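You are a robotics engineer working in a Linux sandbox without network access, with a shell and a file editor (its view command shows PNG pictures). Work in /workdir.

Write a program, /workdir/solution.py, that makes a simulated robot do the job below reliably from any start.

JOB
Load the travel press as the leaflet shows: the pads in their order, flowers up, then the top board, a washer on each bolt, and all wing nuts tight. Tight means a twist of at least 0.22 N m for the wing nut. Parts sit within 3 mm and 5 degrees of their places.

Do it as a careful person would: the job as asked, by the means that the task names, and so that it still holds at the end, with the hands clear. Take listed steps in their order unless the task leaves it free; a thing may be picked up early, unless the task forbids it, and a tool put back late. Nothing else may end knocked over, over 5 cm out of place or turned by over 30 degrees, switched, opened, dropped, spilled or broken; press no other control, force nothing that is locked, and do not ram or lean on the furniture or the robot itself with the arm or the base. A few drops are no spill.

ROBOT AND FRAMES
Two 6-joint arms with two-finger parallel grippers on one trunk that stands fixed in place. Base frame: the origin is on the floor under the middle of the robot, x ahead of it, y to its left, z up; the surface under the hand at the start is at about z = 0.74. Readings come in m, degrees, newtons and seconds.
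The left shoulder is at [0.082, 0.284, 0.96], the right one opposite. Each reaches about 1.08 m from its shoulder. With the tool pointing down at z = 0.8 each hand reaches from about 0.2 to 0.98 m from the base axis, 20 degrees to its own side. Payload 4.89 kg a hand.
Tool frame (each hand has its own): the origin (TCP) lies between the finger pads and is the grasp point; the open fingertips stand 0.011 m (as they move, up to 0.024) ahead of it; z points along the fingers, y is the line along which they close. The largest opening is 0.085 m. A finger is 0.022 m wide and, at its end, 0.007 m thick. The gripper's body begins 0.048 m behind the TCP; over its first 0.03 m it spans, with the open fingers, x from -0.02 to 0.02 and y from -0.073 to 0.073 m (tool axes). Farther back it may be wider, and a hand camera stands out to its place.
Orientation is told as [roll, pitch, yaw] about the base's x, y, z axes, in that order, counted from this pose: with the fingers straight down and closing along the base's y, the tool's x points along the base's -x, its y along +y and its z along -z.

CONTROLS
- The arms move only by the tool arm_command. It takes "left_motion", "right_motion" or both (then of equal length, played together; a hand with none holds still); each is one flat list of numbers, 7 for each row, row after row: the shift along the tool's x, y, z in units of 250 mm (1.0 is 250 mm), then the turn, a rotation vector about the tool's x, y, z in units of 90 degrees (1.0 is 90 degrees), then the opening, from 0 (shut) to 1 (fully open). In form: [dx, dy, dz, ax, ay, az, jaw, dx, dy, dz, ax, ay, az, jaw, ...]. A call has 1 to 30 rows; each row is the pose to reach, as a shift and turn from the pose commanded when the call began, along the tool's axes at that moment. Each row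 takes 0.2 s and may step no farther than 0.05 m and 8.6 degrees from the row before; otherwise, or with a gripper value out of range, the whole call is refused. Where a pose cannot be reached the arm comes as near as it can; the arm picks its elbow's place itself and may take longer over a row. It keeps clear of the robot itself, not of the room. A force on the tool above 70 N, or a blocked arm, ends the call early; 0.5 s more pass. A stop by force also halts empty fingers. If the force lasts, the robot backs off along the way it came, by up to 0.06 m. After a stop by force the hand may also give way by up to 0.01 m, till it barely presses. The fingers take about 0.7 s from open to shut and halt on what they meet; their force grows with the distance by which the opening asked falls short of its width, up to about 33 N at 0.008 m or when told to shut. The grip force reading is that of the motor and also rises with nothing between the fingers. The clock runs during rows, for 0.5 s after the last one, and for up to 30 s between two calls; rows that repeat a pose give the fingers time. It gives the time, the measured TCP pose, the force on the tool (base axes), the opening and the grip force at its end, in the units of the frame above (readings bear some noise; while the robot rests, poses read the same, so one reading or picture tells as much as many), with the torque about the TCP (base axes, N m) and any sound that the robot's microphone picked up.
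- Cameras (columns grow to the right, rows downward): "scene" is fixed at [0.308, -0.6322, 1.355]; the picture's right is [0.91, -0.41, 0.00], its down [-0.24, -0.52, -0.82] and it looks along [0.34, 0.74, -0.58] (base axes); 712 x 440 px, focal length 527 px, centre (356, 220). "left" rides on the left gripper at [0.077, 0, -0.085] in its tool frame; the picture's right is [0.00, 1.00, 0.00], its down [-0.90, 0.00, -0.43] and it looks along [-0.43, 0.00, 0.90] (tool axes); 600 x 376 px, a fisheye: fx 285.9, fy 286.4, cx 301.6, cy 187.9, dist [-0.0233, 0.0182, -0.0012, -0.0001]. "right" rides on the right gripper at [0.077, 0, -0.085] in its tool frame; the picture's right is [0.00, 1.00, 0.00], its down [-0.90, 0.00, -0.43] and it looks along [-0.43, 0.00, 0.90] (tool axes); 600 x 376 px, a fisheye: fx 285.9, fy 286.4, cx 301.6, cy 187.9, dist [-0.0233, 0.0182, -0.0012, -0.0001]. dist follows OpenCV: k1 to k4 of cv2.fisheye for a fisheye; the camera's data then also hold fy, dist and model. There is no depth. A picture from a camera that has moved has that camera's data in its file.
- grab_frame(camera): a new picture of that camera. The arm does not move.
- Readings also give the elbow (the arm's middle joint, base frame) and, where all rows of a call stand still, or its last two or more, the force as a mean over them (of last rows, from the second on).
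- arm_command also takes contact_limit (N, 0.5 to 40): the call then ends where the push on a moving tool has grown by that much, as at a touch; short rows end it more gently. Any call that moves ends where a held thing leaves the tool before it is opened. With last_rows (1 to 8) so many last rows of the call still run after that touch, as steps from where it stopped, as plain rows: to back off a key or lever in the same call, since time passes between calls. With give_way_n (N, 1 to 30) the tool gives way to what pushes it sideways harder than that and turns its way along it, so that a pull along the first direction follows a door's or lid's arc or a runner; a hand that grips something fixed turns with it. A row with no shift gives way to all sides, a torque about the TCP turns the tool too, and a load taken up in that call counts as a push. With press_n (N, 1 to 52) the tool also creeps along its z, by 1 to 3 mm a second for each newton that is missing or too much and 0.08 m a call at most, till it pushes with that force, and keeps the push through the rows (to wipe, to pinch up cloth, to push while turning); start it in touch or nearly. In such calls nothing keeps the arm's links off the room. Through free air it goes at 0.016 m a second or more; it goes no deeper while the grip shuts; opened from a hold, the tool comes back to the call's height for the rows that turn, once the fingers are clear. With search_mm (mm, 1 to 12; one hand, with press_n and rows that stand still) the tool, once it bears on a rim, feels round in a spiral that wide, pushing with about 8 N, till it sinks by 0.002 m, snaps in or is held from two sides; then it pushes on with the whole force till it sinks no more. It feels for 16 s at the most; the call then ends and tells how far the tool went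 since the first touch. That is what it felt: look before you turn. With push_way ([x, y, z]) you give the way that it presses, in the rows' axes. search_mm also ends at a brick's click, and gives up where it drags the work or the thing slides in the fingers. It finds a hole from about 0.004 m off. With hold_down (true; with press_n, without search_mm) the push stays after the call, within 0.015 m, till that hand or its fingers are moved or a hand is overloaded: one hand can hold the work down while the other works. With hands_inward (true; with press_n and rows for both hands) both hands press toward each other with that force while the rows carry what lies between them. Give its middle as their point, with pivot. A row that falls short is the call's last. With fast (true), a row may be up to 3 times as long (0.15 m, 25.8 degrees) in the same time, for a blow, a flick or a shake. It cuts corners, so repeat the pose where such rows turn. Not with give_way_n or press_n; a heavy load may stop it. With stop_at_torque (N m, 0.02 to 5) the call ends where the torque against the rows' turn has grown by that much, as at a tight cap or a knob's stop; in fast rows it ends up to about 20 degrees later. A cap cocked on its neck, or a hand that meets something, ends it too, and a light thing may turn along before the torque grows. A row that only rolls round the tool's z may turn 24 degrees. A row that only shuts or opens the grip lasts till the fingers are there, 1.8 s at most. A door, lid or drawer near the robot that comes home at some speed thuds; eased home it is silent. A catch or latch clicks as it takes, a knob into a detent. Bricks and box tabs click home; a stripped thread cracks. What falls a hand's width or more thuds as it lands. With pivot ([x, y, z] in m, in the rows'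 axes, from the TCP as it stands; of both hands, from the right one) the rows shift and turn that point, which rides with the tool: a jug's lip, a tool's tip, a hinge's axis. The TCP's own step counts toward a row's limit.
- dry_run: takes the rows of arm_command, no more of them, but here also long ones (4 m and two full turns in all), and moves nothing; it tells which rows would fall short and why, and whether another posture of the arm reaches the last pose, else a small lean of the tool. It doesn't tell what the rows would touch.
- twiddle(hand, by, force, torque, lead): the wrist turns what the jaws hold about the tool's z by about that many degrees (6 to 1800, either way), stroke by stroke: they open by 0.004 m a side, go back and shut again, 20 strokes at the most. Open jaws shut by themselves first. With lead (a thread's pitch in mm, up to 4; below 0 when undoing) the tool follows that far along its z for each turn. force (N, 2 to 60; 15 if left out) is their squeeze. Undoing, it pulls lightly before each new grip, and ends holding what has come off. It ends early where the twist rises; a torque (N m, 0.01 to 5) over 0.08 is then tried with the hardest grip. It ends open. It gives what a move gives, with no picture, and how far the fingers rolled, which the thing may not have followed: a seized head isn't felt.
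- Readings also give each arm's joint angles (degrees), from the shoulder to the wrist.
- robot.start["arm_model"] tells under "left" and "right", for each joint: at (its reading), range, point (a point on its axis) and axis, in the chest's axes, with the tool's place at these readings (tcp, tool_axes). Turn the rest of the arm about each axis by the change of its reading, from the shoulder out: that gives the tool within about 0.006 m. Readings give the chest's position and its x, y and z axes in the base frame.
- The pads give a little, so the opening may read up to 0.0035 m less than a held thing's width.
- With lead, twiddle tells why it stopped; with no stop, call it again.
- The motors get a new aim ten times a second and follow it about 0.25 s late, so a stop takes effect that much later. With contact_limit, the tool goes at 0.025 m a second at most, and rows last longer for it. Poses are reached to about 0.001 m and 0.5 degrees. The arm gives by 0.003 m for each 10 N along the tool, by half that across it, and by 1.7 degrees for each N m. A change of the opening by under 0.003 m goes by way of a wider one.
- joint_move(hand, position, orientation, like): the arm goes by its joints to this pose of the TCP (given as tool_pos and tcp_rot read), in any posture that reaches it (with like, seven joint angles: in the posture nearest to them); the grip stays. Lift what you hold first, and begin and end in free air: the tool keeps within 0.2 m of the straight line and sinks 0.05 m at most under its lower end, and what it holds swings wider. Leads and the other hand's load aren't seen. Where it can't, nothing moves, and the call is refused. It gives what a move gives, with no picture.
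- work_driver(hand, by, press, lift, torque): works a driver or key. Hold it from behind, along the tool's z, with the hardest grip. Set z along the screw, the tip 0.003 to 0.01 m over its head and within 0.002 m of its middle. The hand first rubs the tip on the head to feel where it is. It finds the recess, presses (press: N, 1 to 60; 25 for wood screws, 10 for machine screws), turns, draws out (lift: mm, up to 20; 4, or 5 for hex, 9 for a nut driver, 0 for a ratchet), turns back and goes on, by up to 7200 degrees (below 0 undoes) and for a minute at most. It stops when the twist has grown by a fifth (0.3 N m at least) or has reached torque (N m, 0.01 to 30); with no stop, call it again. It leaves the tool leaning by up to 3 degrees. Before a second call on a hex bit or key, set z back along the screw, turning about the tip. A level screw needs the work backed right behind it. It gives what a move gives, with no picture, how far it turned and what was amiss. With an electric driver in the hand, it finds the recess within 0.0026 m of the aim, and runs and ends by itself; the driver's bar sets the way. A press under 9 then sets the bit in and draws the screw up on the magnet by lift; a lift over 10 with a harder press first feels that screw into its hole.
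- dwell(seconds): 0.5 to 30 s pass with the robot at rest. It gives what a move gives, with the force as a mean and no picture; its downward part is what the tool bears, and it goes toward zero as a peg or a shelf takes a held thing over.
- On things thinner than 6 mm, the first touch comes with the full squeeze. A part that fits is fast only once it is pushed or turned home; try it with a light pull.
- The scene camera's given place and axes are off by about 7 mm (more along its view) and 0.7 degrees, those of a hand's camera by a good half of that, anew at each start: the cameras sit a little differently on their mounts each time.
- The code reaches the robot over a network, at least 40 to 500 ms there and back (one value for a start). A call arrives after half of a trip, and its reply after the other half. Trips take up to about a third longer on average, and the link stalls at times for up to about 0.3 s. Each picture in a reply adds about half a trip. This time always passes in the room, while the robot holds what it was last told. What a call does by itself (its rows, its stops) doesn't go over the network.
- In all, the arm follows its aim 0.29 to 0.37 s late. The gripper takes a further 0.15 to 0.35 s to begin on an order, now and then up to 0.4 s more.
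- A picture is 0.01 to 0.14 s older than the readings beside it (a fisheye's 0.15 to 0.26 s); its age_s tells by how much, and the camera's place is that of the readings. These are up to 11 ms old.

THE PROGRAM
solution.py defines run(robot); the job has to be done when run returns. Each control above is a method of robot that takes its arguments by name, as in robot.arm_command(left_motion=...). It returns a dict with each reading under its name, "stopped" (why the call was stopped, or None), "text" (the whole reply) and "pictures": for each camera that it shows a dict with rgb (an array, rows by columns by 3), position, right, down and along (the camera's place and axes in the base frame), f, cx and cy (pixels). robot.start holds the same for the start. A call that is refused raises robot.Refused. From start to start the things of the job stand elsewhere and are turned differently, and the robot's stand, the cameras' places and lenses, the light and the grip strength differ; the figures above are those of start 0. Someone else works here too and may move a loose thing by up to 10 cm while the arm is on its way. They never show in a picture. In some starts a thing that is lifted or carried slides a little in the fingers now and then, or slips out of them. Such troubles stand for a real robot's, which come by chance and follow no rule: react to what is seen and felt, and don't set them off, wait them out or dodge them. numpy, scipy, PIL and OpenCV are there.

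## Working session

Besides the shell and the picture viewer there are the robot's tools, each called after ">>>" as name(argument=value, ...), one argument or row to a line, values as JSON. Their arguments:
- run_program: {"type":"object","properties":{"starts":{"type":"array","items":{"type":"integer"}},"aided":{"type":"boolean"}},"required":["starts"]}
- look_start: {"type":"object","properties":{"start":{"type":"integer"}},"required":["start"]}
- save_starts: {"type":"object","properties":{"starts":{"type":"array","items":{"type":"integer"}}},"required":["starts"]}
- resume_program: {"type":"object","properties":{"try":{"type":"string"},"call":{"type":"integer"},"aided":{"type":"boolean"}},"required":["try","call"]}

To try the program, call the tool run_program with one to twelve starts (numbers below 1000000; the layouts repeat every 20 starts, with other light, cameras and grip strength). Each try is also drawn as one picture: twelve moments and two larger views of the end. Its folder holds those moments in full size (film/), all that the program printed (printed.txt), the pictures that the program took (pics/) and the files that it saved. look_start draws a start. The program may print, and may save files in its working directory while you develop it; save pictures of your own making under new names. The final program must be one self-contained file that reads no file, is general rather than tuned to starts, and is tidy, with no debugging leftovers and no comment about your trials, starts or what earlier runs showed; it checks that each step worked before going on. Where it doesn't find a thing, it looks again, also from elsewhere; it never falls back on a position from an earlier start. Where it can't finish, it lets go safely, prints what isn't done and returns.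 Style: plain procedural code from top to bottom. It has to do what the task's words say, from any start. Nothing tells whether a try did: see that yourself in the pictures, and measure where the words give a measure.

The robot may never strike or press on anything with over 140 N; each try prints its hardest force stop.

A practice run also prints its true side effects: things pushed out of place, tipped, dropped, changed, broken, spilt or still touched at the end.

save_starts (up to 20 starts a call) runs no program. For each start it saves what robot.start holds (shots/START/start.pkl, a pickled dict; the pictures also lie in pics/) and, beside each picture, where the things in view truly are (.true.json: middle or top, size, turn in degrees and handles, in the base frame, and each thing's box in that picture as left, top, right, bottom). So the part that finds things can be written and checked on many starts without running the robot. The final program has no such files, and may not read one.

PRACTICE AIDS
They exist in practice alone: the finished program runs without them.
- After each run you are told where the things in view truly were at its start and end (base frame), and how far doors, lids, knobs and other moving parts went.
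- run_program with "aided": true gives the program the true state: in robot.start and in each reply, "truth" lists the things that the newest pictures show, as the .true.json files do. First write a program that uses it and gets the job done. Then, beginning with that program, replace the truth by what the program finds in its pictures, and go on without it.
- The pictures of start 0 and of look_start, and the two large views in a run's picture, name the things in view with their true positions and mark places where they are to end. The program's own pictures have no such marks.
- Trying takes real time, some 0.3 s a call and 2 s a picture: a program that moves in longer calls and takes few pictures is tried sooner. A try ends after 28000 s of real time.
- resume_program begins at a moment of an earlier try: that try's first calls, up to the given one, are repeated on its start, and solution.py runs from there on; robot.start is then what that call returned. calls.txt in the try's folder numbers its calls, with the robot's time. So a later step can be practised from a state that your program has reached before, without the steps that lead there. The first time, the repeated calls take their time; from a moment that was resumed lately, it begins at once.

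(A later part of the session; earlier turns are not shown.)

```bash
cd /workdir && cat src/a_head.py src/b_move.py
```

```text
"""Load the travel press: five pads, the top board, four washers, four tight wing nuts.

Lengths are in metres and angles in degrees. A pose is (position, rotation matrix) in the
base frame; a place is (x, y, yaw) of a thing that lies flat.
"""
import itertools

import cv2
import numpy as np
from scipy.optimize import least_squares, linear_sum_assignment
from scipy.spatial.transform import Rotation

# The kit, and the order of the pads on its leaflet.
PAD_ORDER = ["green", "yellow", "pink", "blue", "white"]
MAT_HALF, MAT_THICK, RAIL_HALF = (0.16, 0.42), 0.009, 0.005
STAND_HALF, STAND_HEIGHT = 0.036, 0.024
PAD_HALF, PAD_SIDE, PAD_THICK = 0.062, 0.0385, 0.004
BOARD_HALF, BASE_THICK, TOP_THICK = 0.07, 0.015, 0.01
HANDLE_HALF, HANDLE_HEIGHT = (0.008, 0.031), 0.022
BOLT_SPAN, BOLT_RADIUS, BOLT_HEIGHT = 0.054, 0.004, 0.056
WASHER_RADIUS, WASHER_HOLE, WASHER_THICK, STRIP_HEIGHT = 0.012, 0.0042, 0.002, 0.008
NUT_SPAN, NUT_HEIGHT, NUT_HOLE, PITCH = 0.039, 0.02, 0.0045, 0.00125
BOSS_RADIUS, BOSS_HEIGHT, WING_HALF = 0.0076, 0.009, 0.0019
WING = np.array([(7, 1.5), (12, 4), (19.3, 12.5), (19.3, 17.5), (15.5, 20), (11, 18.5), (6.5, 9)]) / 1000
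PRESS_HEIGHT = BASE_THICK + len(PAD_ORDER) * PAD_THICK + TOP_THICK
TIGHT = 0.36  # N m at the wrist: the 0.22 asked for, and a margin for the noise of its reading
CORNERS = [(1, 1), (-1, 1), (1, -1), (-1, -1)]

# The robot.
SIDE = {"left": 1, "right": -1}
OTHER = {"left": "right", "right": "left"}
TABLE_ABOUT = 0.74
UPPER_ARM, FOREARM = 0.425, 0.392
OPEN = 0.085
LENS = np.array([0.077, 0.0, -0.085])
DOWN = np.diag([-1.0, 1.0, -1.0])
UP = np.array([0.0, 0.0, 1.0])

rig = {}   # the robot and its newest readings
arms = {}  # for each hand: the commanded pose and opening, and its camera's correction
kit = {}   # where the things were last seen


class Mishap(Exception):
    """A step did not work."""


# ---------------------------------------------------------------- geometry

def turned(vector):
    return cv2.Rodrigues(np.radians(np.asarray(vector, float)))[0]


def rx(angle):
    return turned([angle, 0, 0])


def ry(angle):
    return turned([0, angle, 0])


def rz(angle):
    return turned([0, 0, angle])


def turn_of(rot):
    return Rotation.from_matrix(rot).as_rotvec(degrees=True)


def wrap(angle, period=360):
    return (angle + period / 2) % period - period / 2


def length(vectors):
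    return np.linalg.norm(vectors, axis=-1)


def unit(vectors):
    return vectors / (length(vectors)[..., None] + 1e-12)


def bearing(vector):
    return np.degrees(np.arctan2(vector[1], vector[0]))


def flat(place, height=0.0):
    """The pose of a place, at a height over the mat."""
    return np.array([place[0], place[1], kit["level"] + height]), rz(place[2])


def outer(pose, points):
    return pose[0] + np.asarray(points, float) @ pose[1].T


def inner(pose, points):
    return (np.asarray(points, float) - pose[0]) @ pose[1]


def chain(pose, within):
    return outer(pose, within[0]), pose[1] @ within[1]


def relative(pose, other):
    return inner(pose, other[0]), pose[1].T @ other[1]


def inverse(pose):
    return relative(pose, (np.zeros(3), np.eye(3)))


def raised(pose, by):
    return pose[0] + UP * by, pose[1]


def gap_between(pose, other):
    return length(pose[0] - other[0]) + 0.002 * length(turn_of(pose[1].T @ other[1]))


def tilt_of(rot):
    return np.degrees(np.arccos(np.clip(rot[2, 2], -1, 1)))


def polygon(corners, step=0.004):
    """Points along an anticlockwise outline, and its direction at each."""
    corners = np.array([[x, y, 0.0] for x, y in corners])
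    points, ways = [], []
    for a, b in zip(corners, np.roll(corners, -1, axis=0)):
        count = max(2, int(length(b - a) / step))
        points += [a + (b - a) * (i + 1) / (count + 1) for i in range(count)]
        ways += [unit(b - a)] * count
    return np.array(points), np.array(ways)


def oblong(x, y, step=0.004):
    return polygon([(x, -y), (x, y), (-x, y), (-x, -y)], step)


def circle(radius, count=36):
    angles = np.arange(count) * 2 * np.pi / count
    spokes = np.stack([np.cos(angles), np.sin(angles), 0 * angles], axis=1)
    return radius * spokes, np.cross(UP, spokes)


def pad_outline():
    a, b = PAD_HALF, PAD_SIDE
    return polygon([(a, -b), (a, b), (b, a), (-b, a), (-a, b), (-a, -b), (-b, -a), (b, -a)], 0.003)


def placed(pose, outline):
    return outer(pose, outline[0]), outline[1] @ pose[1].T


def joined(outlines):
    return tuple(np.concatenate(part) for part in zip(*outlines))


PAD_EDGE = pad_outline()
BOARD_EDGE = oblong(BOARD_HALF, BOARD_HALF, 0.0025)
WING_EDGE = polygon(WING, 0.0012)


# ---------------------------------------------------------------- the arms

def measured(hand):
    rot = Rotation.from_euler("xyz", rig[hand + "_tcp_rot"], degrees=True).as_matrix()
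    return np.array(rig[hand + "_tool_pos"], float), rot @ DOWN


def opening(hand):
    return rig[hand + "_opening"]


def tip(jaw):
    """How far the fingertips stand ahead of the TCP."""
    return float(np.interp(jaw, [0, 0.024, 0.04, 0.06, OPEN], [0.024, 0.024, 0.0227, 0.019, 0.011]))


def gripper_pieces(jaw):
    """Points on the fingers, their links, the palm and the camera, in the tool frame."""
    def piece(a, b, count):
        across = np.linspace(0, 1, 5)
        rings = np.linspace(a, b, count)
        return np.array([[x * (2 * u - 1), y0 + (y1 - y0) * v, z] for x, y0, y1, z in rings
                         for u in across for v in across if u in (0, 1) or v in (0, 1)])

    y, z = jaw / 2, tip(jaw)
    finger = [piece([0.011, y, y + 0.007, z], [0.011, y, y + 0.007, z - 0.007], 2),
              piece([0.011, y, y + 0.013, z - 0.007], [0.011, y, y + 0.013, z - 0.038], 7),
              piece([0.02, y + 0.002, y + 0.031, z - 0.04], [0.02, 0.005, 0.064 + 0.12 * jaw, z - 0.09], 9)]
    pieces = finger + [points * [1, -1, 1] for points in finger]
    pieces.append(np.concatenate([circle(0.04, 20)[0] - UP * back for back in np.linspace(0.078, 0.2, 8)]))
    pieces.append(piece([0.02, -0.018, 0.018, 0.01], [0.02, -0.018, 0.018, -0.035], 4) + LENS + [0.006, 0, 0])
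    return pieces


def shoulder(hand):
    return np.array([0.06, 0.42 * SIDE[hand], 0.0]) + rig["chest position"]


def posture(hand, pose):
    """The arm at a tool pose: its wrist's middle, the forearm's end, its heading, and if it gets there."""
    wrist = pose[0] - 0.242 * pose[1][:, 2]
    span = wrist - shoulder(hand)
    heading = bearing(span) + SIDE[hand] * np.degrees(np.arcsin(0.134 / max(length(span[:2]), 0.14)))
    across = rz(heading)[:, 1]
    link = np.cross(pose[1][:, 2], across)
    forearm = wrist - 0.1 * unit(link) + 0.127 * SIDE[hand] * across
    possible = (0.22 < length(forearm - shoulder(hand)) < 0.811 and length(link) > 0.3
                and pose[1][:, 0] @ unit(link) < np.cos(np.radians(12)))
    return wrist, forearm, heading, possible


def arm_points(hand, pose):
    """Middles of balls of about 0.06 m radius that cover an arm; the first four cover its hand."""
    wrist, forearm, heading, _ = posture(hand, pose)
    across, span = rz(heading)[:, 1], forearm - shoulder(hand)
    along = min(UPPER_ARM, (UPPER_ARM ** 2 - FOREARM ** 2 + span @ span) / (2 * length(span)))
    elbow = shoulder(hand) + unit(span) * along + np.cross(unit(span), across) * np.sqrt(UPPER_ARM ** 2 - along ** 2)
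    return np.concatenate([[outer(pose, LENS * [0.7, 1, 1])], np.linspace(outer(pose, [0, 0, -0.03]), wrist, 5),
                           np.linspace(wrist, forearm, 4), np.linspace(forearm, elbow, 8),
                           np.linspace(elbow, shoulder(hand), 8) - 0.135 * SIDE[hand] * across])


def reachable(hand, pose):
    wrist, _, _, possible = posture(hand, pose)
    return possible and length((wrist - shoulder(OTHER[hand]))[:2]) > 0.3


def hands_apart(hand, pose, other_pose=None):
    others = arm_points(OTHER[hand], other_pose or arms[OTHER[hand]]["pose"])
    return length(arm_points(hand, pose)[:, None] - others).min()


def call(control, **arguments):
    try:
        reply = getattr(rig["robot"], control)(**arguments)
    except rig["robot"].Refused as refusal:
        raise Mishap(f"{control} was refused: {refusal}")
    rig.update({key: value for key, value in reply.items() if key.startswith(("left_", "right_"))})
    return reply


def numbers_of(start, rows):
    return [float(value) for position, rot, jaw in rows
            for value in (*inner(start, position) / 0.25, *turn_of(start[1].T @ rot) / 90, jaw / OPEN)]


def rows_along(hand, way, step=0.045, turn=8.3):
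    """Rows through the (position, rotation, opening) points of a way; None keeps a value."""
    rows = [(*arms[hand]["pose"], arms[hand]["jaw"])]
    for point in way:
        last = rows[-1]
        position, rot, jaw = (old if new is None else new for old, new in zip(last, point))
        swing = turn_of(last[1].T @ rot)
        count = int(max(1, np.ceil(length(position - last[0]) / step), np.ceil(length(swing) / turn)))
        rows += [(last[0] + (position - last[0]) * share, last[1] @ turned(swing * share), jaw)
                 for share in np.arange(1, count + 1) / count]
    return rows[1:]


def holds(hand):
    """Whether the fingers stand as far apart as their load is wide."""
    return -0.003 < opening(hand) - arms[hand]["load"] < 0.006


def track(hand, rows, reply, pressed):
    """Follow the commanded pose through a call. A stop leaves it in doubt, which later readings mend."""
    arm, start, (position, rot) = arms[hand], arms[hand]["pose"], measured(hand)
    arm["pose"], arm["jaw"] = rows[-1][:2], rows[-1][2]
    if reply["stopped"] and "row's line" in reply["text"]:
        way, axis = unit(rows[-1][0] - start[0]), unit(turn_of(start[1].T @ rows[0][1]).round(6))
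        arm["pose"] = (start[0] + way * (way @ (position - start[0])),
                       start[1] @ turned(axis * (axis @ turn_of(start[1].T @ rot))))
        arm["doubt"] = arm["doubt"] + 0.3 * way ** 2
    elif reply["stopped"] or pressed or gap_between(arm["pose"], (position, rot)) > 0.01:
        arm["pose"], arm["doubt"] = (position, rot), np.ones(3)
    elif length(np.array(rig[hand + "_force"])) < 2.5 and length(rows[-1][0] - start[0]) > 0.002:
        share = arm["doubt"] / (arm["doubt"] + 2)
        arm["pose"] = arm["pose"][0] + share * (position - arm["pose"][0]), arm["pose"][1]
        arm["doubt"] = arm["doubt"] * (1 - share)


def play(hand, rows, **options):
    """Run rows, and tell whether the touch or the twist that was asked for ended them."""
    while rows:
        part, rows = rows[:30], rows[30:]
        reply = call("arm_command", **{hand + "_motion": numbers_of(arms[hand]["pose"], part)}, **options)
        track(hand, part, reply, "press_n" in options)
        stopped = reply["stopped"] or ""
        if arms[hand]["load"] and not holds(hand):
            arms[hand]["load"] = None
            raise Mishap("the part slipped out of the fingers")
        if "left the tool" in stopped:
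            done = np.argmin([gap_between(row, arms[hand]["pose"]) for row in part])
            rows = rows_along(hand, part[done:] + rows)
        elif "asked" in stopped:
            return True
        elif stopped:
            raise Mishap(stopped)
        elif "out of reach" in reply["text"] and not rows and gap_between(part[-1], measured(hand)) > 0.006:
            raise Mishap(f"the {hand} arm fell short")
    return False


def move(hand, position=None, rot=None, jaw=None, step=0.045, turn=8.3, **options):
    return play(hand, rows_along(hand, [(position, rot, jaw)], step, turn), **options)


def shift(hand, by, **options):
    return move(hand, arms[hand]["pose"][0] + by, **options)


def sink(hand, depth, step=0.002, limit=3):
    """Go down till something is touched, and tell whether it was."""
    return shift(hand, -UP * depth, step=step, contact_limit=limit)


def centre(hand, point, axes=(1, 1, 0)):
    """Take out the miss that the joints' friction leaves."""
    for _ in range(3):
        miss = (point - measured(hand)[0]) * axes
        if length(miss) > 0.001:
            shift(hand, 0.7 * miss)


def grasp(hand, width):
    """Shut the fingers on a part of a given width, or with None on whatever is there."""
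    move(hand, jaw=0.0)
    arms[hand].update({"load": width or max(opening(hand), 0.005), "way back": []})
    if not holds(hand):
        release(hand)
        raise Mishap("the fingers missed the part")


def release(hand, room=0.01):
    arms[hand]["load"] = None
    move(hand, jaw=min(OPEN, opening(hand) + room))


def lean_and_yaw(hand, pose):
    """A tool's rotation as a lean from straight down after a yaw that the last joint can give."""
    axis = np.cross(-UP, pose[1][:, 2])
    lean = unit(axis) * np.degrees(np.arctan2(length(axis), -pose[1][2, 2]))
    heading = posture(hand, pose)[2]
    return np.array([*lean, heading + wrap(bearing(-(turned(-lean) @ pose[1])[:, 0]) - heading)])


def way_to(hand, pose, jaw=None, height=0.135, bulge=0.0):
    """A way to a pose: up to a height over the mat, across in a line or a bow, and down with a slow end."""
    start = arms[hand]["pose"]
    ends = [np.array([*position[:2], max(position[2], kit["level"] + height)]) for position in (start[0], pose[0])]
    first, last = lean_and_yaw(hand, start), lean_and_yaw(hand, pose)
    count = int(max(length(ends[1] - ends[0]) / 0.044, length(last - first) / 8)) + 1
    way = [(ends[0], None, None)]
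    for share in np.arange(1, count + 1) / count:
        angles = first + (last - first) * share
        position, rot = ends[0] + (ends[1] - ends[0]) * share, turned(angles[:3]) @ rz(angles[3]) @ DOWN
        position += bulge * np.sin(np.pi * share) * unit(np.cross(UP, ends[1] - ends[0]))
        ahead = rz(posture(hand, (position, rot))[2])[:, 0]
        tries = (position - ahead * back for back in (0, 0.015, 0.03, -0.02, 0.05, -0.04, 0.08))
        way.append((next((spot for spot in tries if reachable(hand, (spot, rot))), position), rot, jaw))
    return way + [(pose[0] + UP * 0.004, None, None), (pose[0] + UP * 0.001, None, None), (*pose, None)]


def allowed(hand, way):
    """Whether the robot itself finds every point of a way in reach, once an idle other hand has made room."""
    rows = rows_along(hand, way, step=0.3, turn=45)
    rows = [rows[int(i)] for i in np.linspace(0, len(rows) - 1, min(len(rows), 30))]
    motion = {hand + "_motion": numbers_of(arms[hand]["pose"], rows)}
    try:
        text = call("dry_run", **motion)["text"]
    except Mishap:
        return False
    if "other arm" in text and make_room(hand, rows, 0.25):
        text = call("dry_run", **motion)["text"]
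    return "short" not in text


def rest_pose(hand):
    return np.array([0.46, 0.52 * SIDE[hand], kit["level"] + 0.25]), DOWN


def busy(hand):
    return bool(arms[hand]["load"] or arms[hand]["bracing"])


def steer(hand, pose, jaw=None, height=0.135):
    """Go to a pose, by a detour if the other arm is in the way."""
    def rows_by(more, bulge):
        return rows_along(hand, way_to(hand, pose, jaw, height + more, bulge), 0.03 if arms[hand]["load"] else 0.045)

    def room(rows):
        return min(0.12, *(hands_apart(hand, row[:2]) for row in rows))

    rows, at_start = rows_by(0, 0), room([arms[hand]["pose"]])
    if room(rows) < at_start - 0.003:
        detours = itertools.starmap(rows_by, itertools.product((0, 0.12, 0.24), (0, 0.08, -0.08, 0.16, -0.16)))
        rows = max([rows] + [each for each in detours if all(reachable(hand, row) for row in each)],
                   key=lambda each: round(room(each), 2))
    if room(rows) < min(0.1, at_start - 0.005):
        raise Mishap(f"the {OTHER[hand]} arm is in the way")
    play(hand, rows)


def make_room(hand, poses, needed=0.17):
    """Send the other hand aside if it is idle and near any of these poses; tells whether it went."""
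    def room(pose):
        return min(needed, min(hands_apart(hand, each[:2], pose) for each in poses))

    other = OTHER[hand]
    aside = [(rest_pose(other)[0] + [-0.6 * out, SIDE[other] * out, 0], DOWN) for out in (0, 0.1, 0.2)]
    pose = max([arms[other]["pose"]] + aside, key=room)
    if busy(other) or gap_between(pose, arms[other]["pose"]) < 0.02:
        return False
    steer(other, pose)
    return True


def travel(hand, pose, jaw=None, height=0.135):
    make_room(hand, rows_along(hand, way_to(hand, pose, jaw, height)))
    steer(hand, pose, jaw, height)
```

```bash
cd /workdir && cat src/g_pads.py
```

```text
# ---------------------------------------------------------------- the pads

def tipped(place, height, tilt, pivot):
    """The pose of a pad's underside with its near edge (toward -x) raised about a line at x = pivot."""
    return chain(flat(place, height), (np.array([pivot, 0, 0]) - ry(tilt) @ [pivot, 0, 0], ry(tilt)))


def pinch(pad, hold, lead, slack=0.0):
    """The row whose lower finger touches a pad's near edge, with the fingers steeper than the pad by lead."""
    jaw = (PAD_THICK + slack + hold["depth"] * np.sin(np.radians(lead))) / np.cos(np.radians(lead))
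    along, _, up = (rz(hold["swing"]) @ ry(lead)).T
    position = [-PAD_HALF, hold["offset"], 0] + up * jaw / 2 - along * (tip(jaw) - hold["depth"])
    rot = np.array([np.cross(hold["roll"] * up, along), hold["roll"] * up, along]).T
    return (*chain(pad, (position, rot)), jaw)


def picking_way(place, height, hold):
    """Rows that reach under a pad's edge and tip it up on its stand. They end ajar, so that the shut has its full squeeze."""
    place = place + [0, 0, hold["side"]]
    under = pinch(flat(place, height - PAD_THICK - 0.002), hold, hold["slope"], 0.006)
    outside = under[0] - rz(place[2])[:, 0] * (hold["depth"] * np.cos(np.radians(hold["slope"])) + 0.005)
    way = [(outside, *under[1:]), under]
    for share in np.linspace(0, 1, 7):
        pad = tipped(place, height - PAD_THICK, hold["tilt"] * share, STAND_HALF)
        way.append(pinch(pad, hold, hold["slope"] * (1 - share), 0.004))
    return way


def laying_way(hold):
    """Rows that set a pad's far edge on the stack and let its near edge down between the bolts."""
    tilt, place = hold["tilt"] + 3, kit["press"] + [0, 0, hold["side"] + hold["turn"]]
    back = 0.012 * (1 - np.cos(np.radians(tilt))) + PAD_THICK * np.sin(np.radians(tilt)) - 0.001
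    toward = rz(place[2])[:, 0]
    way = [(*pinch(tipped(place - toward * (back + more), kit["stack"] + over, tilt, PAD_HALF), hold, 0)[:2], 0.0)
           for more, over in ((0.004, BOLT_HEIGHT + 0.012 - kit["stack"]), (0.004, 0.003), (0, 0.001))]
    for share in np.linspace(0, 1, 7):
        now = tilt + (7 - tilt) * share
        way.append(pinch(tipped(place - toward * back * (1 - share), kit["stack"], now, PAD_HALF), hold, 38 * share, 0.007))
    return way + [(way[-1][0] - toward * 0.02, *way[-1][1:])]


def choose_hold(name):
    """The plainest choice of hand, edge and slope that leaves room for taking a pad and for laying it."""
    def awkwardness(hold):
        sideways = sum(abs(wrap(place[2] + hold["side"] + turn + SIDE[hold["hand"]] * 75)) for turn in (0, hold["turn"]))
        return (50 * abs(hold["offset"]) + (hold["slope"] - 45) / 15 + (hold["tilt"] - 21) / 20 + 3 * bool(hold["turn"])
                + sideways / 70 + 0.5 * (hold["roll"] == SIDE[hold["hand"]])
                + 9 * (kit["tried"].count((name, hold["hand"], hold["side"], hold["turn"])) > 2))

    place, height = kit["sheets"][name]
    options = dict(hand=SIDE, side=(0, 90, -90), roll=(1, -1), turn=(0, 90, -90, 180), slope=(45, 52, 58), tilt=(21, 27, 33, 39),
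                   offset=(0, 0.01, -0.01, 0.018, -0.018), depth=[0.016], swing=[0])
    choices = sorted((dict(zip(options, values)) for values in itertools.product(*options.values())), key=awkwardness)
    for room, most, ignored in ((0.005, 2.7, ()), (0.002, 3.4, ()), (0.002, 7, ()), (0.0005, 99, ("nut",))):
        for hold in (hold for hold in choices if awkwardness(hold) < most):
            hand, picking, laying = hold["hand"], picking_way(place, height, hold), laying_way(hold)
            rows = [picking[0], picking[5], picking[-1], laying[0], laying[2], laying[-1]]
            but = (name, name + " stand", *ignored)
            if (all(reachable(hand, row) for row in rows)
                    and all(clearance(hand, row[:2], row[2], but) > room for row in rows[:3])
                    and all(clearance(hand, row[:2], row[2], (*but, "press")) > room for row in rows[3:])
                    and allowed(hand, way_to(hand, rows[0][:2])[:-3:3] + rows)):
                return hold
    raise Mishap("no hand finds room to take it")


def measure_hold(view, hold):
    """Find in a picture by the other hand how the pad sits in the fingers."""
    def face(numbers):
        seat = dict(hold, offset=numbers[0], depth=numbers[1], swing=numbers[2])
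        tool = pinch((np.zeros(3), np.eye(3)), seat, 0)[:2]
        sagged = (np.array([-0.05, 0, 0]) + ry(numbers[3]) @ [0.05, 0, PAD_THICK], ry(numbers[3]))
        return chain(measured(hold["hand"]), relative(tool, sagged))

    guess, best = np.array([hold["offset"], hold["depth"], hold["swing"], 0]), (None, 0)
    for deeper, swing in itertools.product((0, -0.007, 0.007), (0, -8, 8, -16, 16)):
        if best[1] < 0.85:
            best = max(best, fit([view], [view["image"]], lambda n, view: placed(face(n), PAD_EDGE), guess + [0, deeper, swing, 0],
                                 [0.004, 0.004, 4, 1.5], (10, 6, 3, 2)), key=lambda each: each[1])
    log("hold share", best[1])
    if best[1] > 0.6:
        hold.update(zip(("offset", "depth", "swing"), best[0]))
    return best[1] > 0.6


def find_slid_pad(name):
    """The place of a pad on or near its stand, also if it has slid so far that it leans; or None."""
    stand = kit["stands"][name]
    view = look_down(stand)
    leans = [tipped(stand + [0, 0, side], STAND_HEIGHT + PAD_THICK, tilt, STAND_HALF) for side in (0, 90, 180, 270) for tilt in (7, 15)]
    planes = [(middle, rot @ rz(-bearing(rot[:, 0]))) for middle, rot in leans + [flat(stand, STAND_HEIGHT + PAD_THICK)]]
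    score, place = max((find_sheets(view, PAD_EDGE, plane, 0.08, 1)[0] for plane in planes), key=lambda each: each[0])
    log("slid", score, place - stand)
    return np.array([*place[:2], stand[2] + wrap(place[2] - stand[2], 90)]) if score > 0.35 else None


def draw_back(name):
    """Draw a pad that has slid back to the middle of its stand, with two fingertips on its face."""
    stand = kit["stands"][name]
    middle = flat(stand, STAND_HEIGHT + PAD_THICK + tip(0))[0]

    def choices():
        for hand, turn in itertools.product(hands_for(stand), (0, 180, 90, -90)):
            pose = upright(middle + way / 2, bearing(way) + turn)
            if strain(hand, pose) < 120:
                yield hand, pose, upright(middle - way / 2, bearing(way) + turn + stand[2] - place[2])

    for _ in range(5):
        place = find_slid_pad(name)
        if place is None or gap_between(flat(place), flat(stand)) < 0.012:
            return
        way = unit(flat(place)[0] - flat(stand)[0]) * min(length(place[:2] - stand[:2]), 0.044)
        hand, pose, later = first_allowed(choices())
        travel(hand, raised(pose, 0.025), 0.028)
        sink(hand, 0.029, 0.002)
        move(hand, later[0] + arms[hand]["pose"][0] - pose[0], later[1], step=0.004, turn=3, press_n=4)
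        shift(hand, UP * 0.02, step=0.005)


def take_pad(name):
    """Pinch a pad's edge and lift it off its stand. Gives the hold."""
    touched = any(each[0] == name for each in kit["tried"])
    if touched:
        draw_back(name)
    place, height = locate_sheet(name)
    if not touched:
        kit["stands"][name] = place
    hold = choose_hold(name)
    kit["tried"].append((name, hold["hand"], hold["side"], hold["turn"]))
    hand, way = hold["hand"], picking_way(place, height, hold)
    make_room(hand, way)
    travel(hand, raised(way[0], 0.025), way[0][2])
    if sink(hand, 0.025, 0.005, 4) or move(hand, *way[1], step=0.004, contact_limit=4):
        move(hand, *raised(way[0], 0.003), step=0.006)
        raise Mishap("the fingers met something beside it")
    try:
        play(hand, rows_along(hand, way[2:] + [(None, None, 0.0)]))
        grasp(hand, PAD_THICK)
    except Mishap:
        play(hand, rows_along(hand, way[::-1], 0.006))
        raise
    arms[hand]["way back"] = way[::-1]
    shift(hand, UP * 0.03, step=0.012)
    return hold


def set_pad_down(name, hold):
    """Carry a pad over the press, where the other hand's camera sees both, and let it down on the stack."""
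    hand, watcher = hold["hand"], OTHER[hold["hand"]]
    over = laying_way(hold)[0]
    waits = ((over[0] - rz(turn) @ unit(over[1][:, 2] * [1, 1, 0]) * 0.13, over[1]) for turn in (0, 45, -45, 90, -90))
    wait = next((pose for pose in waits if reachable(hand, pose) and allowed(hand, way_to(hand, pose))), over[:2])
    travel(hand, wait, height=0.21 if hold["turn"] else 0.14)
    locate_press([watcher], [row[:2] for row in laying_way(hold)[::5]])
    for _ in range(4):
        move(hand, *laying_way(hold)[0], step=0.02)
        if measure_hold(picture(watcher), hold) and gap_between(laying_way(hold)[0], arms[hand]["pose"]) < 0.008:
            break
    else:
        raise Mishap("it does not show well in the fingers")
    way = laying_way(hold)
    move(hand, *way[0], step=0.003)
    if move(hand, *way[1], step=0.005, contact_limit=3) and measured(hand)[0][2] > way[1][0][2] + 0.006:
        raise Mishap("it met a bolt")
    move(hand, *way[2], step=0.002)
    note_laid(hand, name, PAD_THICK)
    play(hand, rows_along(hand, way[3:-1]))
    move(hand, *way[-1], step=0.004)
    away = way[-1][0] + 3 * (way[-1][0] - way[-2][0]) + UP * 0.08, way[-1][1]
    make_room(hand, [away], 0.15)
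    move(hand, *away)


def note_laid(hand, name, thickness):
    arms[hand]["load"] = None
    kit.update(laid=kit["laid"] + [name], stack=kit["stack"] + thickness)
    del kit["sheets"][name]


def check_press():
    """See with the nearer hand that the press has the layer on top that was laid last, and give that picture."""
    hands = sorted(SIDE, key=lambda hand: length(posture(hand, arms[hand]["pose"])[0][:2] - kit["press"][:2]))
    return locate_press(hands, facing=bearing(-arms[hands[0]]["pose"][1][:, 0]))


def lay_pad(name):
    if name not in kit["laid"]:
        set_pad_down(name, take_pad(name))
    view = check_press()
    place, share = fit([view], [view["image"]], lambda n, view: placed(flat(n, kit["stack"]), PAD_EDGE), kit["press"], [0.003, 0.003, 4])
    log("pad off", name, place - kit["press"], share)
    if share < 0.4 or length(place[:2] - kit["press"][:2]) > 0.003 or abs(place[2] - kit["press"][2]) > 5:
        raise Mishap("it does not lie square on the press")
```

```bash
cd /workdir && cat src/h_parts.py src/y_run.py
```

```text
# ---------------------------------------------------------------- the top board and the washers

def upright(point, yaw):
    return np.array(point, float), rz(yaw) @ DOWN


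def strain(hand, pose):
    """How far a pose turns the last joint from its middle."""
    return abs(lean_and_yaw(hand, pose)[3] - posture(hand, pose)[2])


def first_allowed(choices):
    """The first (hand, pose, later pose) that the robot itself finds in reach."""
    for hand, pose, later in itertools.islice(choices, 25):
        if allowed(hand, way_to(hand, pose)) and allowed(hand, way_to(hand, later)):
            return hand, pose, later
    raise Mishap("no hand finds room to take it")


def come_down(hand, pose, jaw, to_floor=False):
    """Bring the open fingers down round a part, to a pose or on from there till they touch."""
    travel(hand, raised(pose, 0.024), jaw, 0.12)
    centre(hand, pose[0])
    touched = sink(hand, 0.024 - 0.004 * to_floor, 0.004, 4)
    if to_floor and not touched:
        centre(hand, pose[0])
        touched = sink(hand, 0.008, 0.0012)
    if touched and measured(hand)[0][2] > pose[0][2] + 0.003:
        raise Mishap("the fingers met something on the way down")
    if not to_floor:
        centre(hand, pose[0], (1, 1, not touched))


def pick_up(hand, pose, jaw, width, to_floor=False):
    """Take a part at a tool pose and lift it clear. Gives the pose at which the fingers shut."""
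    come_down(hand, pose, jaw, to_floor)
    grasp(hand, width)
    shut = measured(hand)
    arms[hand]["way back"] = [shut, (None, None, jaw)]
    shift(hand, UP * 0.03, step=0.01)
    return shut


def hover(hand, pose):
    """Bring a part to a pose just over the bolts."""
    travel(hand, raised(pose, 0.016), height=0.115)
    centre(hand, pose[0])
    if sink(hand, 0.016, 0.004):
        raise Mishap("it met something over the press")


def seat(hand, aim, depth, enough, spacing, pecks=12):
    """Lower the held part over a bolt, feeling round for it; at the aim the part would just touch the bolt."""
    centre(hand, aim)
    trim = (arms[hand]["pose"][0] - aim) * [1, 1, 0]
    for number in range(pecks):
        goal = aim + rz(137.5 * number)[:, 0] * spacing * np.sqrt(max(0, number - 1))
        if number:
            hop(hand, goal + trim)
        sink(hand, arms[hand]["pose"][0][2] - aim[2] + depth, 0.0012)
        if measured(hand)[0][2] < aim[2] - enough:
            arms[hand]["way back"] = []
            return
        trim += 0.4 * (goal - measured(hand)[0]) * [1, 1, 0]
    raise Mishap("it does not go over the bolt")


def hop(hand, point):
    """Rise a little and move over a point."""
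    above = [0, 0, max(point[2], measured(hand)[0][2]) + 0.0025]
    play(hand, rows_along(hand, [(spot * [1, 1, 0] + above, None, None) for spot in (arms[hand]["pose"][0], point)], 0.003))


def measure_top(hand, within):
    """The pose of the top board in the fingers, told by its holes in the hand's own camera."""
    view, tool = picture(hand), measured(hand)
    holes = joined([placed((np.array([*corner, 0]) * BOLT_SPAN, np.eye(3)), circle(0.005, 24)) for corner in CORNERS])
    best = None, 0
    for aside, tilt in itertools.product((0, 0.005, -0.005), (0, 6, -6, 12, -12)):
        if best[1] < 0.8:
            guess = chain(tool, (within[0] + [aside, 0, 0], ry(tilt) @ within[1]))
            best = max(best, fit_shape([view], lambda toward: holes, guess, [0.001, 0.003, 0.003, 4, 0.3, 0.5], (10, 5, 3, 2)),
                       key=lambda each: each[1])
    log("top in hand", brief(relative(chain(tool, within), best[0])), best[1])
    if best[1] < 0.55:
        raise Mishap("its holes do not show")
    return relative(tool, best[0])


def fit_top():
    """Take the top board by its handle and lower it over the bolts."""
    place, height = locate_sheet("top")
    reach = 0.003 + tip(0)

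    def choices():
        for turn, hand, side in itertools.product((0, 180, 90, -90), hands_for(place), (90, -90)):
            pose = upright(flat(place, height + reach)[0], place[2] - SIDE[hand] * side)
            later = upright(flat(kit["press"], PRESS_HEIGHT + reach)[0], kit["press"][2] + turn - SIDE[hand] * side)
            if clearance(hand, pose, 0.04, ("top", "handle")) > 0 and reachable(hand, later):
                yield hand, pose, later

    def aim():
        return chain(flat(kit["press"] + [0, 0, turn], BOLT_HEIGHT + TOP_THICK), inverse(within))

    hand, pose, later = first_allowed(choices())
    within = relative(pick_up(hand, pose, 0.04, 2 * HANDLE_HALF[0]), flat(place, height))
    turn = round(wrap(bearing(chain(later, within)[1][:, 0]) - kit["press"][2]) / 90) * 90
    shift(hand, UP * 0.05, step=0.02)
    locate_press([OTHER[hand]])
    travel(hand, raised(aim(), 0.021), height=0.115)
    within = measure_top(hand, within)
    move(hand, *raised(aim(), 0.021), step=0.004, turn=3)
    sink(hand, 0.016, 0.004)
    seat(hand, aim()[0], 0.008, 0.005, 0.0006)
    sink(hand, 0.022, 0.003, 6)
    if measured(hand)[0][2] > aim()[0][2] - (BOLT_HEIGHT - kit["stack"]) + 0.004:
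        play(hand, [(*arms[hand]["pose"], 0.0)] * 10, press_n=8)
    note_laid(hand, "top", TOP_THICK)
    release(hand, 0.02)
    shift(hand, UP * 0.04)


def lay_top():
    if "top" not in kit["laid"]:
        fit_top()
    check_press()


def locate_bolts(hand):
    return locate_press([hand, OTHER[hand]], height=0.22, facing=kit["press"][2])


def feel_bolt(hand, corner, yaw, shape, within, thickness):
    """The TCP's position at which a held washer or nut is right over a bolt and just touches it.

    The part may have slid in the fingers. A touch of its rim on the bolt tells its height, and the camera the rest.
    """
    rot = upright(within, yaw)[1]
    aim = bolt_top(corner) + UP * thickness / 2 - rot @ within
    hover(hand, (aim + rot[:, 1] * 0.0065 + UP * 0.005, rot))
    if not sink(hand, 0.012, 0.0012):
        raise Mishap("the bolt is not where it was seen")
    view, tool = picture(hand), measured(hand)
    expected = outer(tool, within + [0, 0, tool[0][2] - aim[2]])
    score, pose = match_shape([view], shape, [tool[1] @ ry(tilt) @ DOWN for tilt in (0, 6, -6)], expected, 0.006, 0.0003)[0]
    slid = inner((expected, tool[1]), pose[0])
    log("in hand", round(score, 2), slid, round(tool[0][2] - aim[2], 4), round(tilt_of(pose[1])), within)
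    aim = np.array([*aim[:2], tool[0][2]]) - rot[:, 0] * slid[0] * (abs(slid[0]) > 0.0008 and abs(slid[1]) < 0.001)
    hop(hand, aim)
    return aim


def search_metal():
    """Look at the press, over the mat and round it for washers and nuts."""
    views = [locate_bolts("left")]
    note_metal(views + [overview(x, y, 0.31) for x, y in ((0.06, 0.28), (-0.1, 0.3), (-0.1, 0.05), (0.08, 0.05), (0.08, -0.2),
                                                         (-0.12, -0.2), (-0.1, -0.42), (0.08, -0.42))])


def locate_part(kind, see, least):
    """Find the next loose washer or nut, strike it from the list, and give its pose."""
    for search in (False, True):
        if search:
            search_metal()
        others = [spot for other in ("washers", "nuts") if other != kind and search for spot in kit[other]]
        for about in kit[kind] + others:
            score, pose = see(look_round(about), about)
            for each in ("washers", "nuts") if score > least else (kind,):
                kit[each] = [spot for spot in kit[each] if spot is not about]
            if score > least:
                return pose
    raise Mishap(f"no more {kind} are in sight")


def grip_at(point, yaw, lean, low, width):
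    """The tool pose whose fingers shut round a point, with their lowest corner at a height."""
    rot = rz(yaw) @ ry(lean) @ DOWN
    sine, cosine = abs(np.sin(np.radians(lean))), np.cos(np.radians(lean))
    inset = np.clip((point[2] - low) / (sine + cosine), 0.004, 0.011)
    along = (point[2] - low - inset * sine) / cosine
    return point - rot @ [(inset - 0.011) * np.sign(lean), 0, tip(width) - along], rot


def floor_under(pose):
    """The z of the surface on which a small part lies."""
    return kit["level"] + max([floor for floor in floors(pose[0], 0.003) if kit["level"] + floor < pose[0][2] + 0.002], default=-MAT_THICK)


def free_spots(hand):
    """Points on the mat with much room round them."""
    spots = [outer(flat(kit["mat"]), [x, SIDE[hand] * y, 0]) for y in np.arange(0.12, 0.38, 0.02)
             for x in np.arange(-0.12, 0.1, 0.02)]
    return sorted(spots, key=lambda spot: 0.05 * length(spot[:2]) - min(0.06, gaps_to_things(spot + UP * 0.004)))


def put_aside(kind, part, choices, jaw, to_floor):
    """Take a part in the first allowed way and set it down at that way's later pose."""
    hand, pose, later = first_allowed(choices)
    log("aside", hand, brief(pose), brief(later))
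    within = relative(pick_up(hand, pose, jaw(pose), None, to_floor), part)
    travel(hand, raised(later, 0.02))
    sink(hand, 0.022, 0.002)
    kit[kind].insert(0, outer(measured(hand), within[0]))
    release(hand, 0.016)
    shift(hand, UP * 0.04, step=0.01)


def lay_washer(corner):
    jaw = 2 * WASHER_RADIUS + 0.012

    def choices():
        turns = (0, 180, 15, -15) + (30, -30, 60, -60, 90) * bool(fallen)
        yaws = np.add(bearing(washer[1][:, 2]), turns[:2]) if leaning else np.add(kit["mat"][2], turns)
        for room, hand, yaw, aside in itertools.product((0.001, -0.004, -0.02), hands_for(washer[0]), yaws, (0, 0.007, -0.007)):
            position, rot = grip_at(washer[0], yaw, 0, floor + 0.0005 if fallen else washer[0][2] - 0.004, 2 * WASHER_RADIUS)
            pose = position + rot[:, 0] * aside * fallen, rot
            if clearance(hand, pose, jaw, ("press",) if fallen else ("strip",)) > room:
                if leaning:
                    yield hand, pose, (pose[0] + free_spots(hand)[0] - [*washer[0][:2], floor], rot)
                else:
                    yield hand, pose, upright(bolt_top(corner) + UP * 0.02, kit["press"][2])

    for _ in range(3):
        washer = locate_part("washers", see_washer, 0.5)
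        floor, leaning = floor_under(washer), tilt_of(washer[1]) > 12
        fallen = leaning or washer[0][2] < floor + 0.005
        if not leaning:
            break
        put_aside("washers", washer, choices(), lambda pose: jaw, True)
    else:
        raise Mishap("the washer does not lie flat")
    hand, pose, _ = first_allowed(choices())
    within = inner(pick_up(hand, pose, jaw, 2 * WASHER_RADIUS, fallen), washer[0]) * [1, 0, 1]
    seat(hand, feel_bolt(hand, corner, kit["press"][2], washer_edges, within, WASHER_THICK), 0.008, 0.004, 0.0005)
    release(hand)
    view = locate_bolts(hand)
    score = rings(view, bolt_top(corner) + UP * (PRESS_HEIGHT + 0.001 - BOLT_HEIGHT), 0.002)[0][0]
    log("washer on", score)
    if score < 0.42:
        raise Mishap("the washer is not on its bolt")
    kit["washered"].append(corner)
    see_press(view)


# ---------------------------------------------------------------- the wing nuts

def stand_nut(nut):
    """Move a nut that lies, leans or is hard to get at to a free spot, and set it upright if there is room to."""
    lying, floor, wings = tilt_of(nut[1]) > 50, floor_under(nut), bearing(nut[1][:, 1])
    low = floor + (0.0005 if lying else 0.003)
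    tips = outer(nut, [0, 0, 0.005]) - UP * abs(nut[1][2, 1]) * NUT_SPAN / 2

    def righting():
        for hand, lean, flip in itertools.product(hands_for(nut[0]), (0, 15, -15, 25, -25, 40, -40), (90, -90)):
            pose = grip_at(tips, wings + flip, lean, low, NUT_SPAN)
            within = relative(pose, nut)
            needed = np.degrees(np.arctan2(within[1][0, 2], -within[1][2, 2]))
            if abs(needed) > 84 or clearance(hand, pose, NUT_SPAN + 0.01, ("press",) * (floor > kit["level"] + 0.03)) < 0.001:
                continue
            rots = [rz(yaw) @ ry(np.clip(needed, -65, 65)) @ DOWN for yaw in (0, 45, -45, 90, -90, 135, -135)]
            laters = ((spot + UP * NUT_HEIGHT / 2 - rot @ within[0], rot) for spot in free_spots(hand)[:4] for rot in rots)
            laters = (later for later in laters if clearance(hand, raised(later, 0.007), NUT_SPAN + 0.016) > 0.005)
            yield from ((hand, pose, later) for later in itertools.islice(laters, 2))

    def shifting():
        for room, hand, lean, lowest, turn, aside in itertools.product(
                (0.001, -0.005), hands_for(nut[0]), (0, -25, 25), (low, max(low, kit["level"] + 0.001)), (0, 180, 90, -90), (0, 0.005, -0.005)):
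            position, rot = grip_at(tips if turn % 180 else nut[0], wings + turn, lean, lowest, NUT_HEIGHT)
            pose = position + rot[:, 0] * aside * (not lean), rot
            if clearance(hand, pose, jaw(pose)) > room:
                yield hand, pose, (pose[0] + free_spots(hand)[0] - [*nut[0][:2], floor], rot)

    def jaw(pose):
        return 0.01 + (NUT_SPAN if abs(pose[1][:, 1] @ nut[1][:, 1]) > 0.7 else NUT_HEIGHT)

    put_aside("nuts", nut, itertools.chain(itertools.islice(righting(), 10), shifting()), jaw, lying)


def rolling(row, angle, pace=23):
    """Rows that roll the tool about its own axis, clockwise from above."""
    count = int(np.ceil(abs(angle) / pace))
    return [(row[0], row[1] @ rz(angle * (step + 1) / count), row[2]) for step in range(count)]


def turn_nut(hand, angle, pace, **options):
    return play(hand, rolling((*arms[hand]["pose"], 0.0), angle, pace), **options)


def take_anew(hand, width):
    """Let a nut go, roll back by half a turn and shut the fingers on it again."""
    arms[hand]["load"] = None
    rows = [(*arms[hand]["pose"], NUT_SPAN + 0.011)]
    rows += rolling(rows[0], -179.9)
    play(hand, rows + [rows[-1], (*rows[-1][:2], 0.0)])
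    arms[hand]["load"] = width
    if not holds(hand):
        release(hand)
        raise Mishap("the fingers lost the nut's wings")


def take_nut():
    """Lift the next nut by its wing tips, after standing it up if need be. Gives the hand and the nut's place in it."""
    for _ in range(5):
        nut = locate_part("nuts", see_nut, 0.38)
        floor = floor_under(nut)
        grips = [grip_at(nut[0], bearing(nut[1][:, 1]) + flip, 0, floor + low, NUT_SPAN) for low in (0.006, 0.0105) for flip in (90, -90)]
        for hand in hands_for(nut[0]) if tilt_of(nut[1]) < 8 else []:
            for pose in sorted(grips, key=lambda pose: pose[0][2] + 1e-5 * strain(hand, pose)):
                if clearance(hand, pose, NUT_SPAN + 0.01) > 0 and allowed(hand, way_to(hand, pose)):
                    shut = pick_up(hand, pose, NUT_SPAN + 0.01, NUT_SPAN)
                    return hand, inner(shut, [*nut[0][:2], floor + NUT_HEIGHT / 2]) * [1, 0, 1]
        stand_nut(nut)
    raise Mishap("the nut does not stand up")


def start_nut(corner):
    hand, within = take_nut()
    yaw = posture(hand, upright(bolt_top(corner), 0))[2] + 140
    seat(hand, feel_bolt(hand, corner, yaw, nut_edges, within, NUT_HEIGHT), 0.004, 0.0011, 0.0008, 5)
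    for _ in range(2):
        lower = (*raised(arms[hand]["pose"], -PITCH / 2), 0.0)
        play(hand, [lower] + rolling(lower, 130, 15))
    for _ in range(8):
        take_anew(hand, NUT_SPAN)
        lower = (*raised(arms[hand]["pose"], -PITCH / 2), 0.0)
        play(hand, [lower] + rolling(lower, 179.9))
    release(hand)
    shift(hand, UP * 0.025, step=0.012)
    see_nut_on_bolt(hand, corner)
    locate_bolts(hand)


def see_nut_on_bolt(hand, corner):
    about = bolt_top(corner) + UP * 0.002
    for facing in (40, 0, 80):
        view = look_near([hand], about, BOLT_HEIGHT + 0.16, facing=-SIDE[hand] * facing)
        score, pose = match_shape([view], nut_edges, [rz(yaw) for yaw in range(0, 180, 3)], about, 0.02, 0.0005)[0]
        log("nut on", score, pose[0] - about)
        if score > 0.36:
            return fit_shape([view], nut_edges, pose, [0.002, 0.002, 1e-6, 1, 1, 4])[0]
    raise Mishap("the nut is not on its bolt")


def brace_press(hand):
    """Set a hand's shut fingers against a corner of the base, so that it cannot turn with the other hand's nuts."""
    side, press = SIDE[hand], flat(kit["press"])
    outward, pieces = press[1][:, 0] * side, gripper_pieces(0)
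    working = [upright(bolt_top((x, -side)) + UP * 0.02, yaw) for x in (1, -1) for yaw in (-90, 0, 90)]

    def choices():
        for (lean, roll), swing in itertools.product(((48, 90), (48, -90), (36, 0), (30, 0)), (45, 60, 75)):
            rot = rz(kit["press"][2] - 90 * side - swing) @ ry(-lean) @ rz(roll * side) @ DOWN
            tips = np.concatenate(pieces[0:4:3]) @ rot.T
            spot = outer(press, [side * BOARD_HALF, side * BOLT_SPAN, 0.002 - tips[:, 2].min()])
            pose = spot - tips[np.argmin(tips @ outward)] * [1, 1, 0] + outward * 0.007, rot
            if clearance(hand, pose, 0) > 0.004 and all(hands_apart(hand, pose, other) > 0.125 for other in working):
                yield hand, pose, pose

    _, pose, _ = first_allowed(choices())
    travel(hand, raised(pose, 0.07), 0.0)
    centre(hand, pose[0])
    if sink(hand, 0.07, 0.005, 4) and measured(hand)[0][2] > pose[0][2] + 0.005:
        raise Mishap("the fingers met something beside the press")
    arms[hand].update({"bracing": True, "way back": [(*pose, None)]})
    shift(hand, outward * -0.007, step=0.002)


def feels_tight(hand):
    """Turn a nut on in small steps while it resists, and tell whether it bore the twist that counts as tight."""
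    for _ in range(25):
        turn_nut(hand, 1.8, 2)
        twist = rig[hand + "_ft_torque"][2]
        if not 0.1 < twist < TIGHT:
            return twist >= TIGHT
    raise Mishap("the press turns with the nut")


def tighten_nut(corner):
    hand = "left" if corner[1] > 0 else "right"
    if not busy(OTHER[hand]):
        let_go(hand)
        locate_press([hand, OTHER[hand]])
        brace_press(OTHER[hand])
    nut = see_nut_on_bolt(hand, corner)
    spot = flat([*nut[0][:2], 0], PRESS_HEIGHT + 0.004 + tip(0))[0]
    heading = posture(hand, upright(spot, 0))[2]
    come_down(hand, upright(spot, heading + 60 + wrap(bearing(nut[1][:, 1]) - heading - 60, 180)), 0.032)
    grasp(hand, 2 * BOSS_RADIUS)
    for _ in range(40):
        stroke = lean_and_yaw(hand, arms[hand]["pose"])[3] - heading + 70
        if stroke < 5:
            take_anew(hand, 2 * BOSS_RADIUS)
        elif turn_nut(hand, stroke, 12, stop_at_torque=0.18) and feels_tight(hand):
            release(hand, 0.02)
            shift(hand, UP * 0.03, step=0.015)
            return
    raise Mishap("it does not get tight")


# ---------------------------------------------------------------- the job

def let_go(hand):
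    """Put back what a hand holds, or else set it down, and draw the hand up."""
    way, bracing = arms[hand]["way back"], arms[hand]["bracing"]
    arms[hand].update({"way back": [], "bracing": False})
    if bracing:
        play(hand, rows_along(hand, way, 0.004))
    elif arms[hand]["load"] and way:
        travel(hand, raised(way[0], 0.02), height=0.21)
        sink(hand, 0.02, 0.003)
        arms[hand]["load"] = None
        play(hand, rows_along(hand, way[1:], 0.006))
    elif arms[hand]["load"]:
        sink(hand, arms[hand]["pose"][0][2] - kit["level"], 0.005)
        release(hand)
    if arms[hand]["pose"][0][2] < kit["level"] + 0.13:
        move(hand, flat([*arms[hand]["pose"][0][:2], 0], 0.135)[0], step=0.02)


def withdraw(hand):
    let_go(hand)
    if gap_between(arms[hand]["pose"], rest_pose(hand)) > 0.02:
        travel(hand, rest_pose(hand), OPEN)


def attempt(step, *arguments, tries=6):
    """Do a step, and after a mishap do it anew. Gives the last mishap if it never worked."""
    for _ in range(tries):
        try:
            step(*arguments)
            return None
        except Mishap as mishap:
            reason = str(mishap)
            print(step.__name__, *arguments, "-", reason)
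        for way_out, hand in itertools.product((let_go, withdraw), [*SIDE, *SIDE]):
            try:
                way_out(hand)
            except Mishap as mishap:
                print("letting go -", mishap)
        if step in (lay_washer, start_nut):
            kit.update(washers=[], nuts=[])
    return reason


def run(robot):
    rig.update(robot.start, robot=robot)
    kit["level"] = TABLE_ABOUT + MAT_THICK
    for hand in SIDE:
        arms[hand] = {"pose": measured(hand), "jaw": OPEN, "doubt": np.zeros(3), "lens": np.zeros(6),
                      "load": None, "way back": [], "bracing": False}
    steps = [("the survey", survey)] + [(f"the {name} pad", lay_pad, name) for name in PAD_ORDER]
    steps += [("the top board", lay_top)]
    for part, step in (("washer", lay_washer), ("nut", start_nut), ("tightening nut", tighten_nut)):
        steps += [(f"{part} {number + 1}", step, corner) for number, corner in enumerate(CORNERS)]
    for number, (_, *step) in enumerate(steps):
        reason = attempt(*step)
        if reason:
            print(f"Not done ({reason}):", ", ".join(each[0] for each in steps[number:]))
            break
    for hand in SIDE:
        attempt(withdraw, hand)
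```

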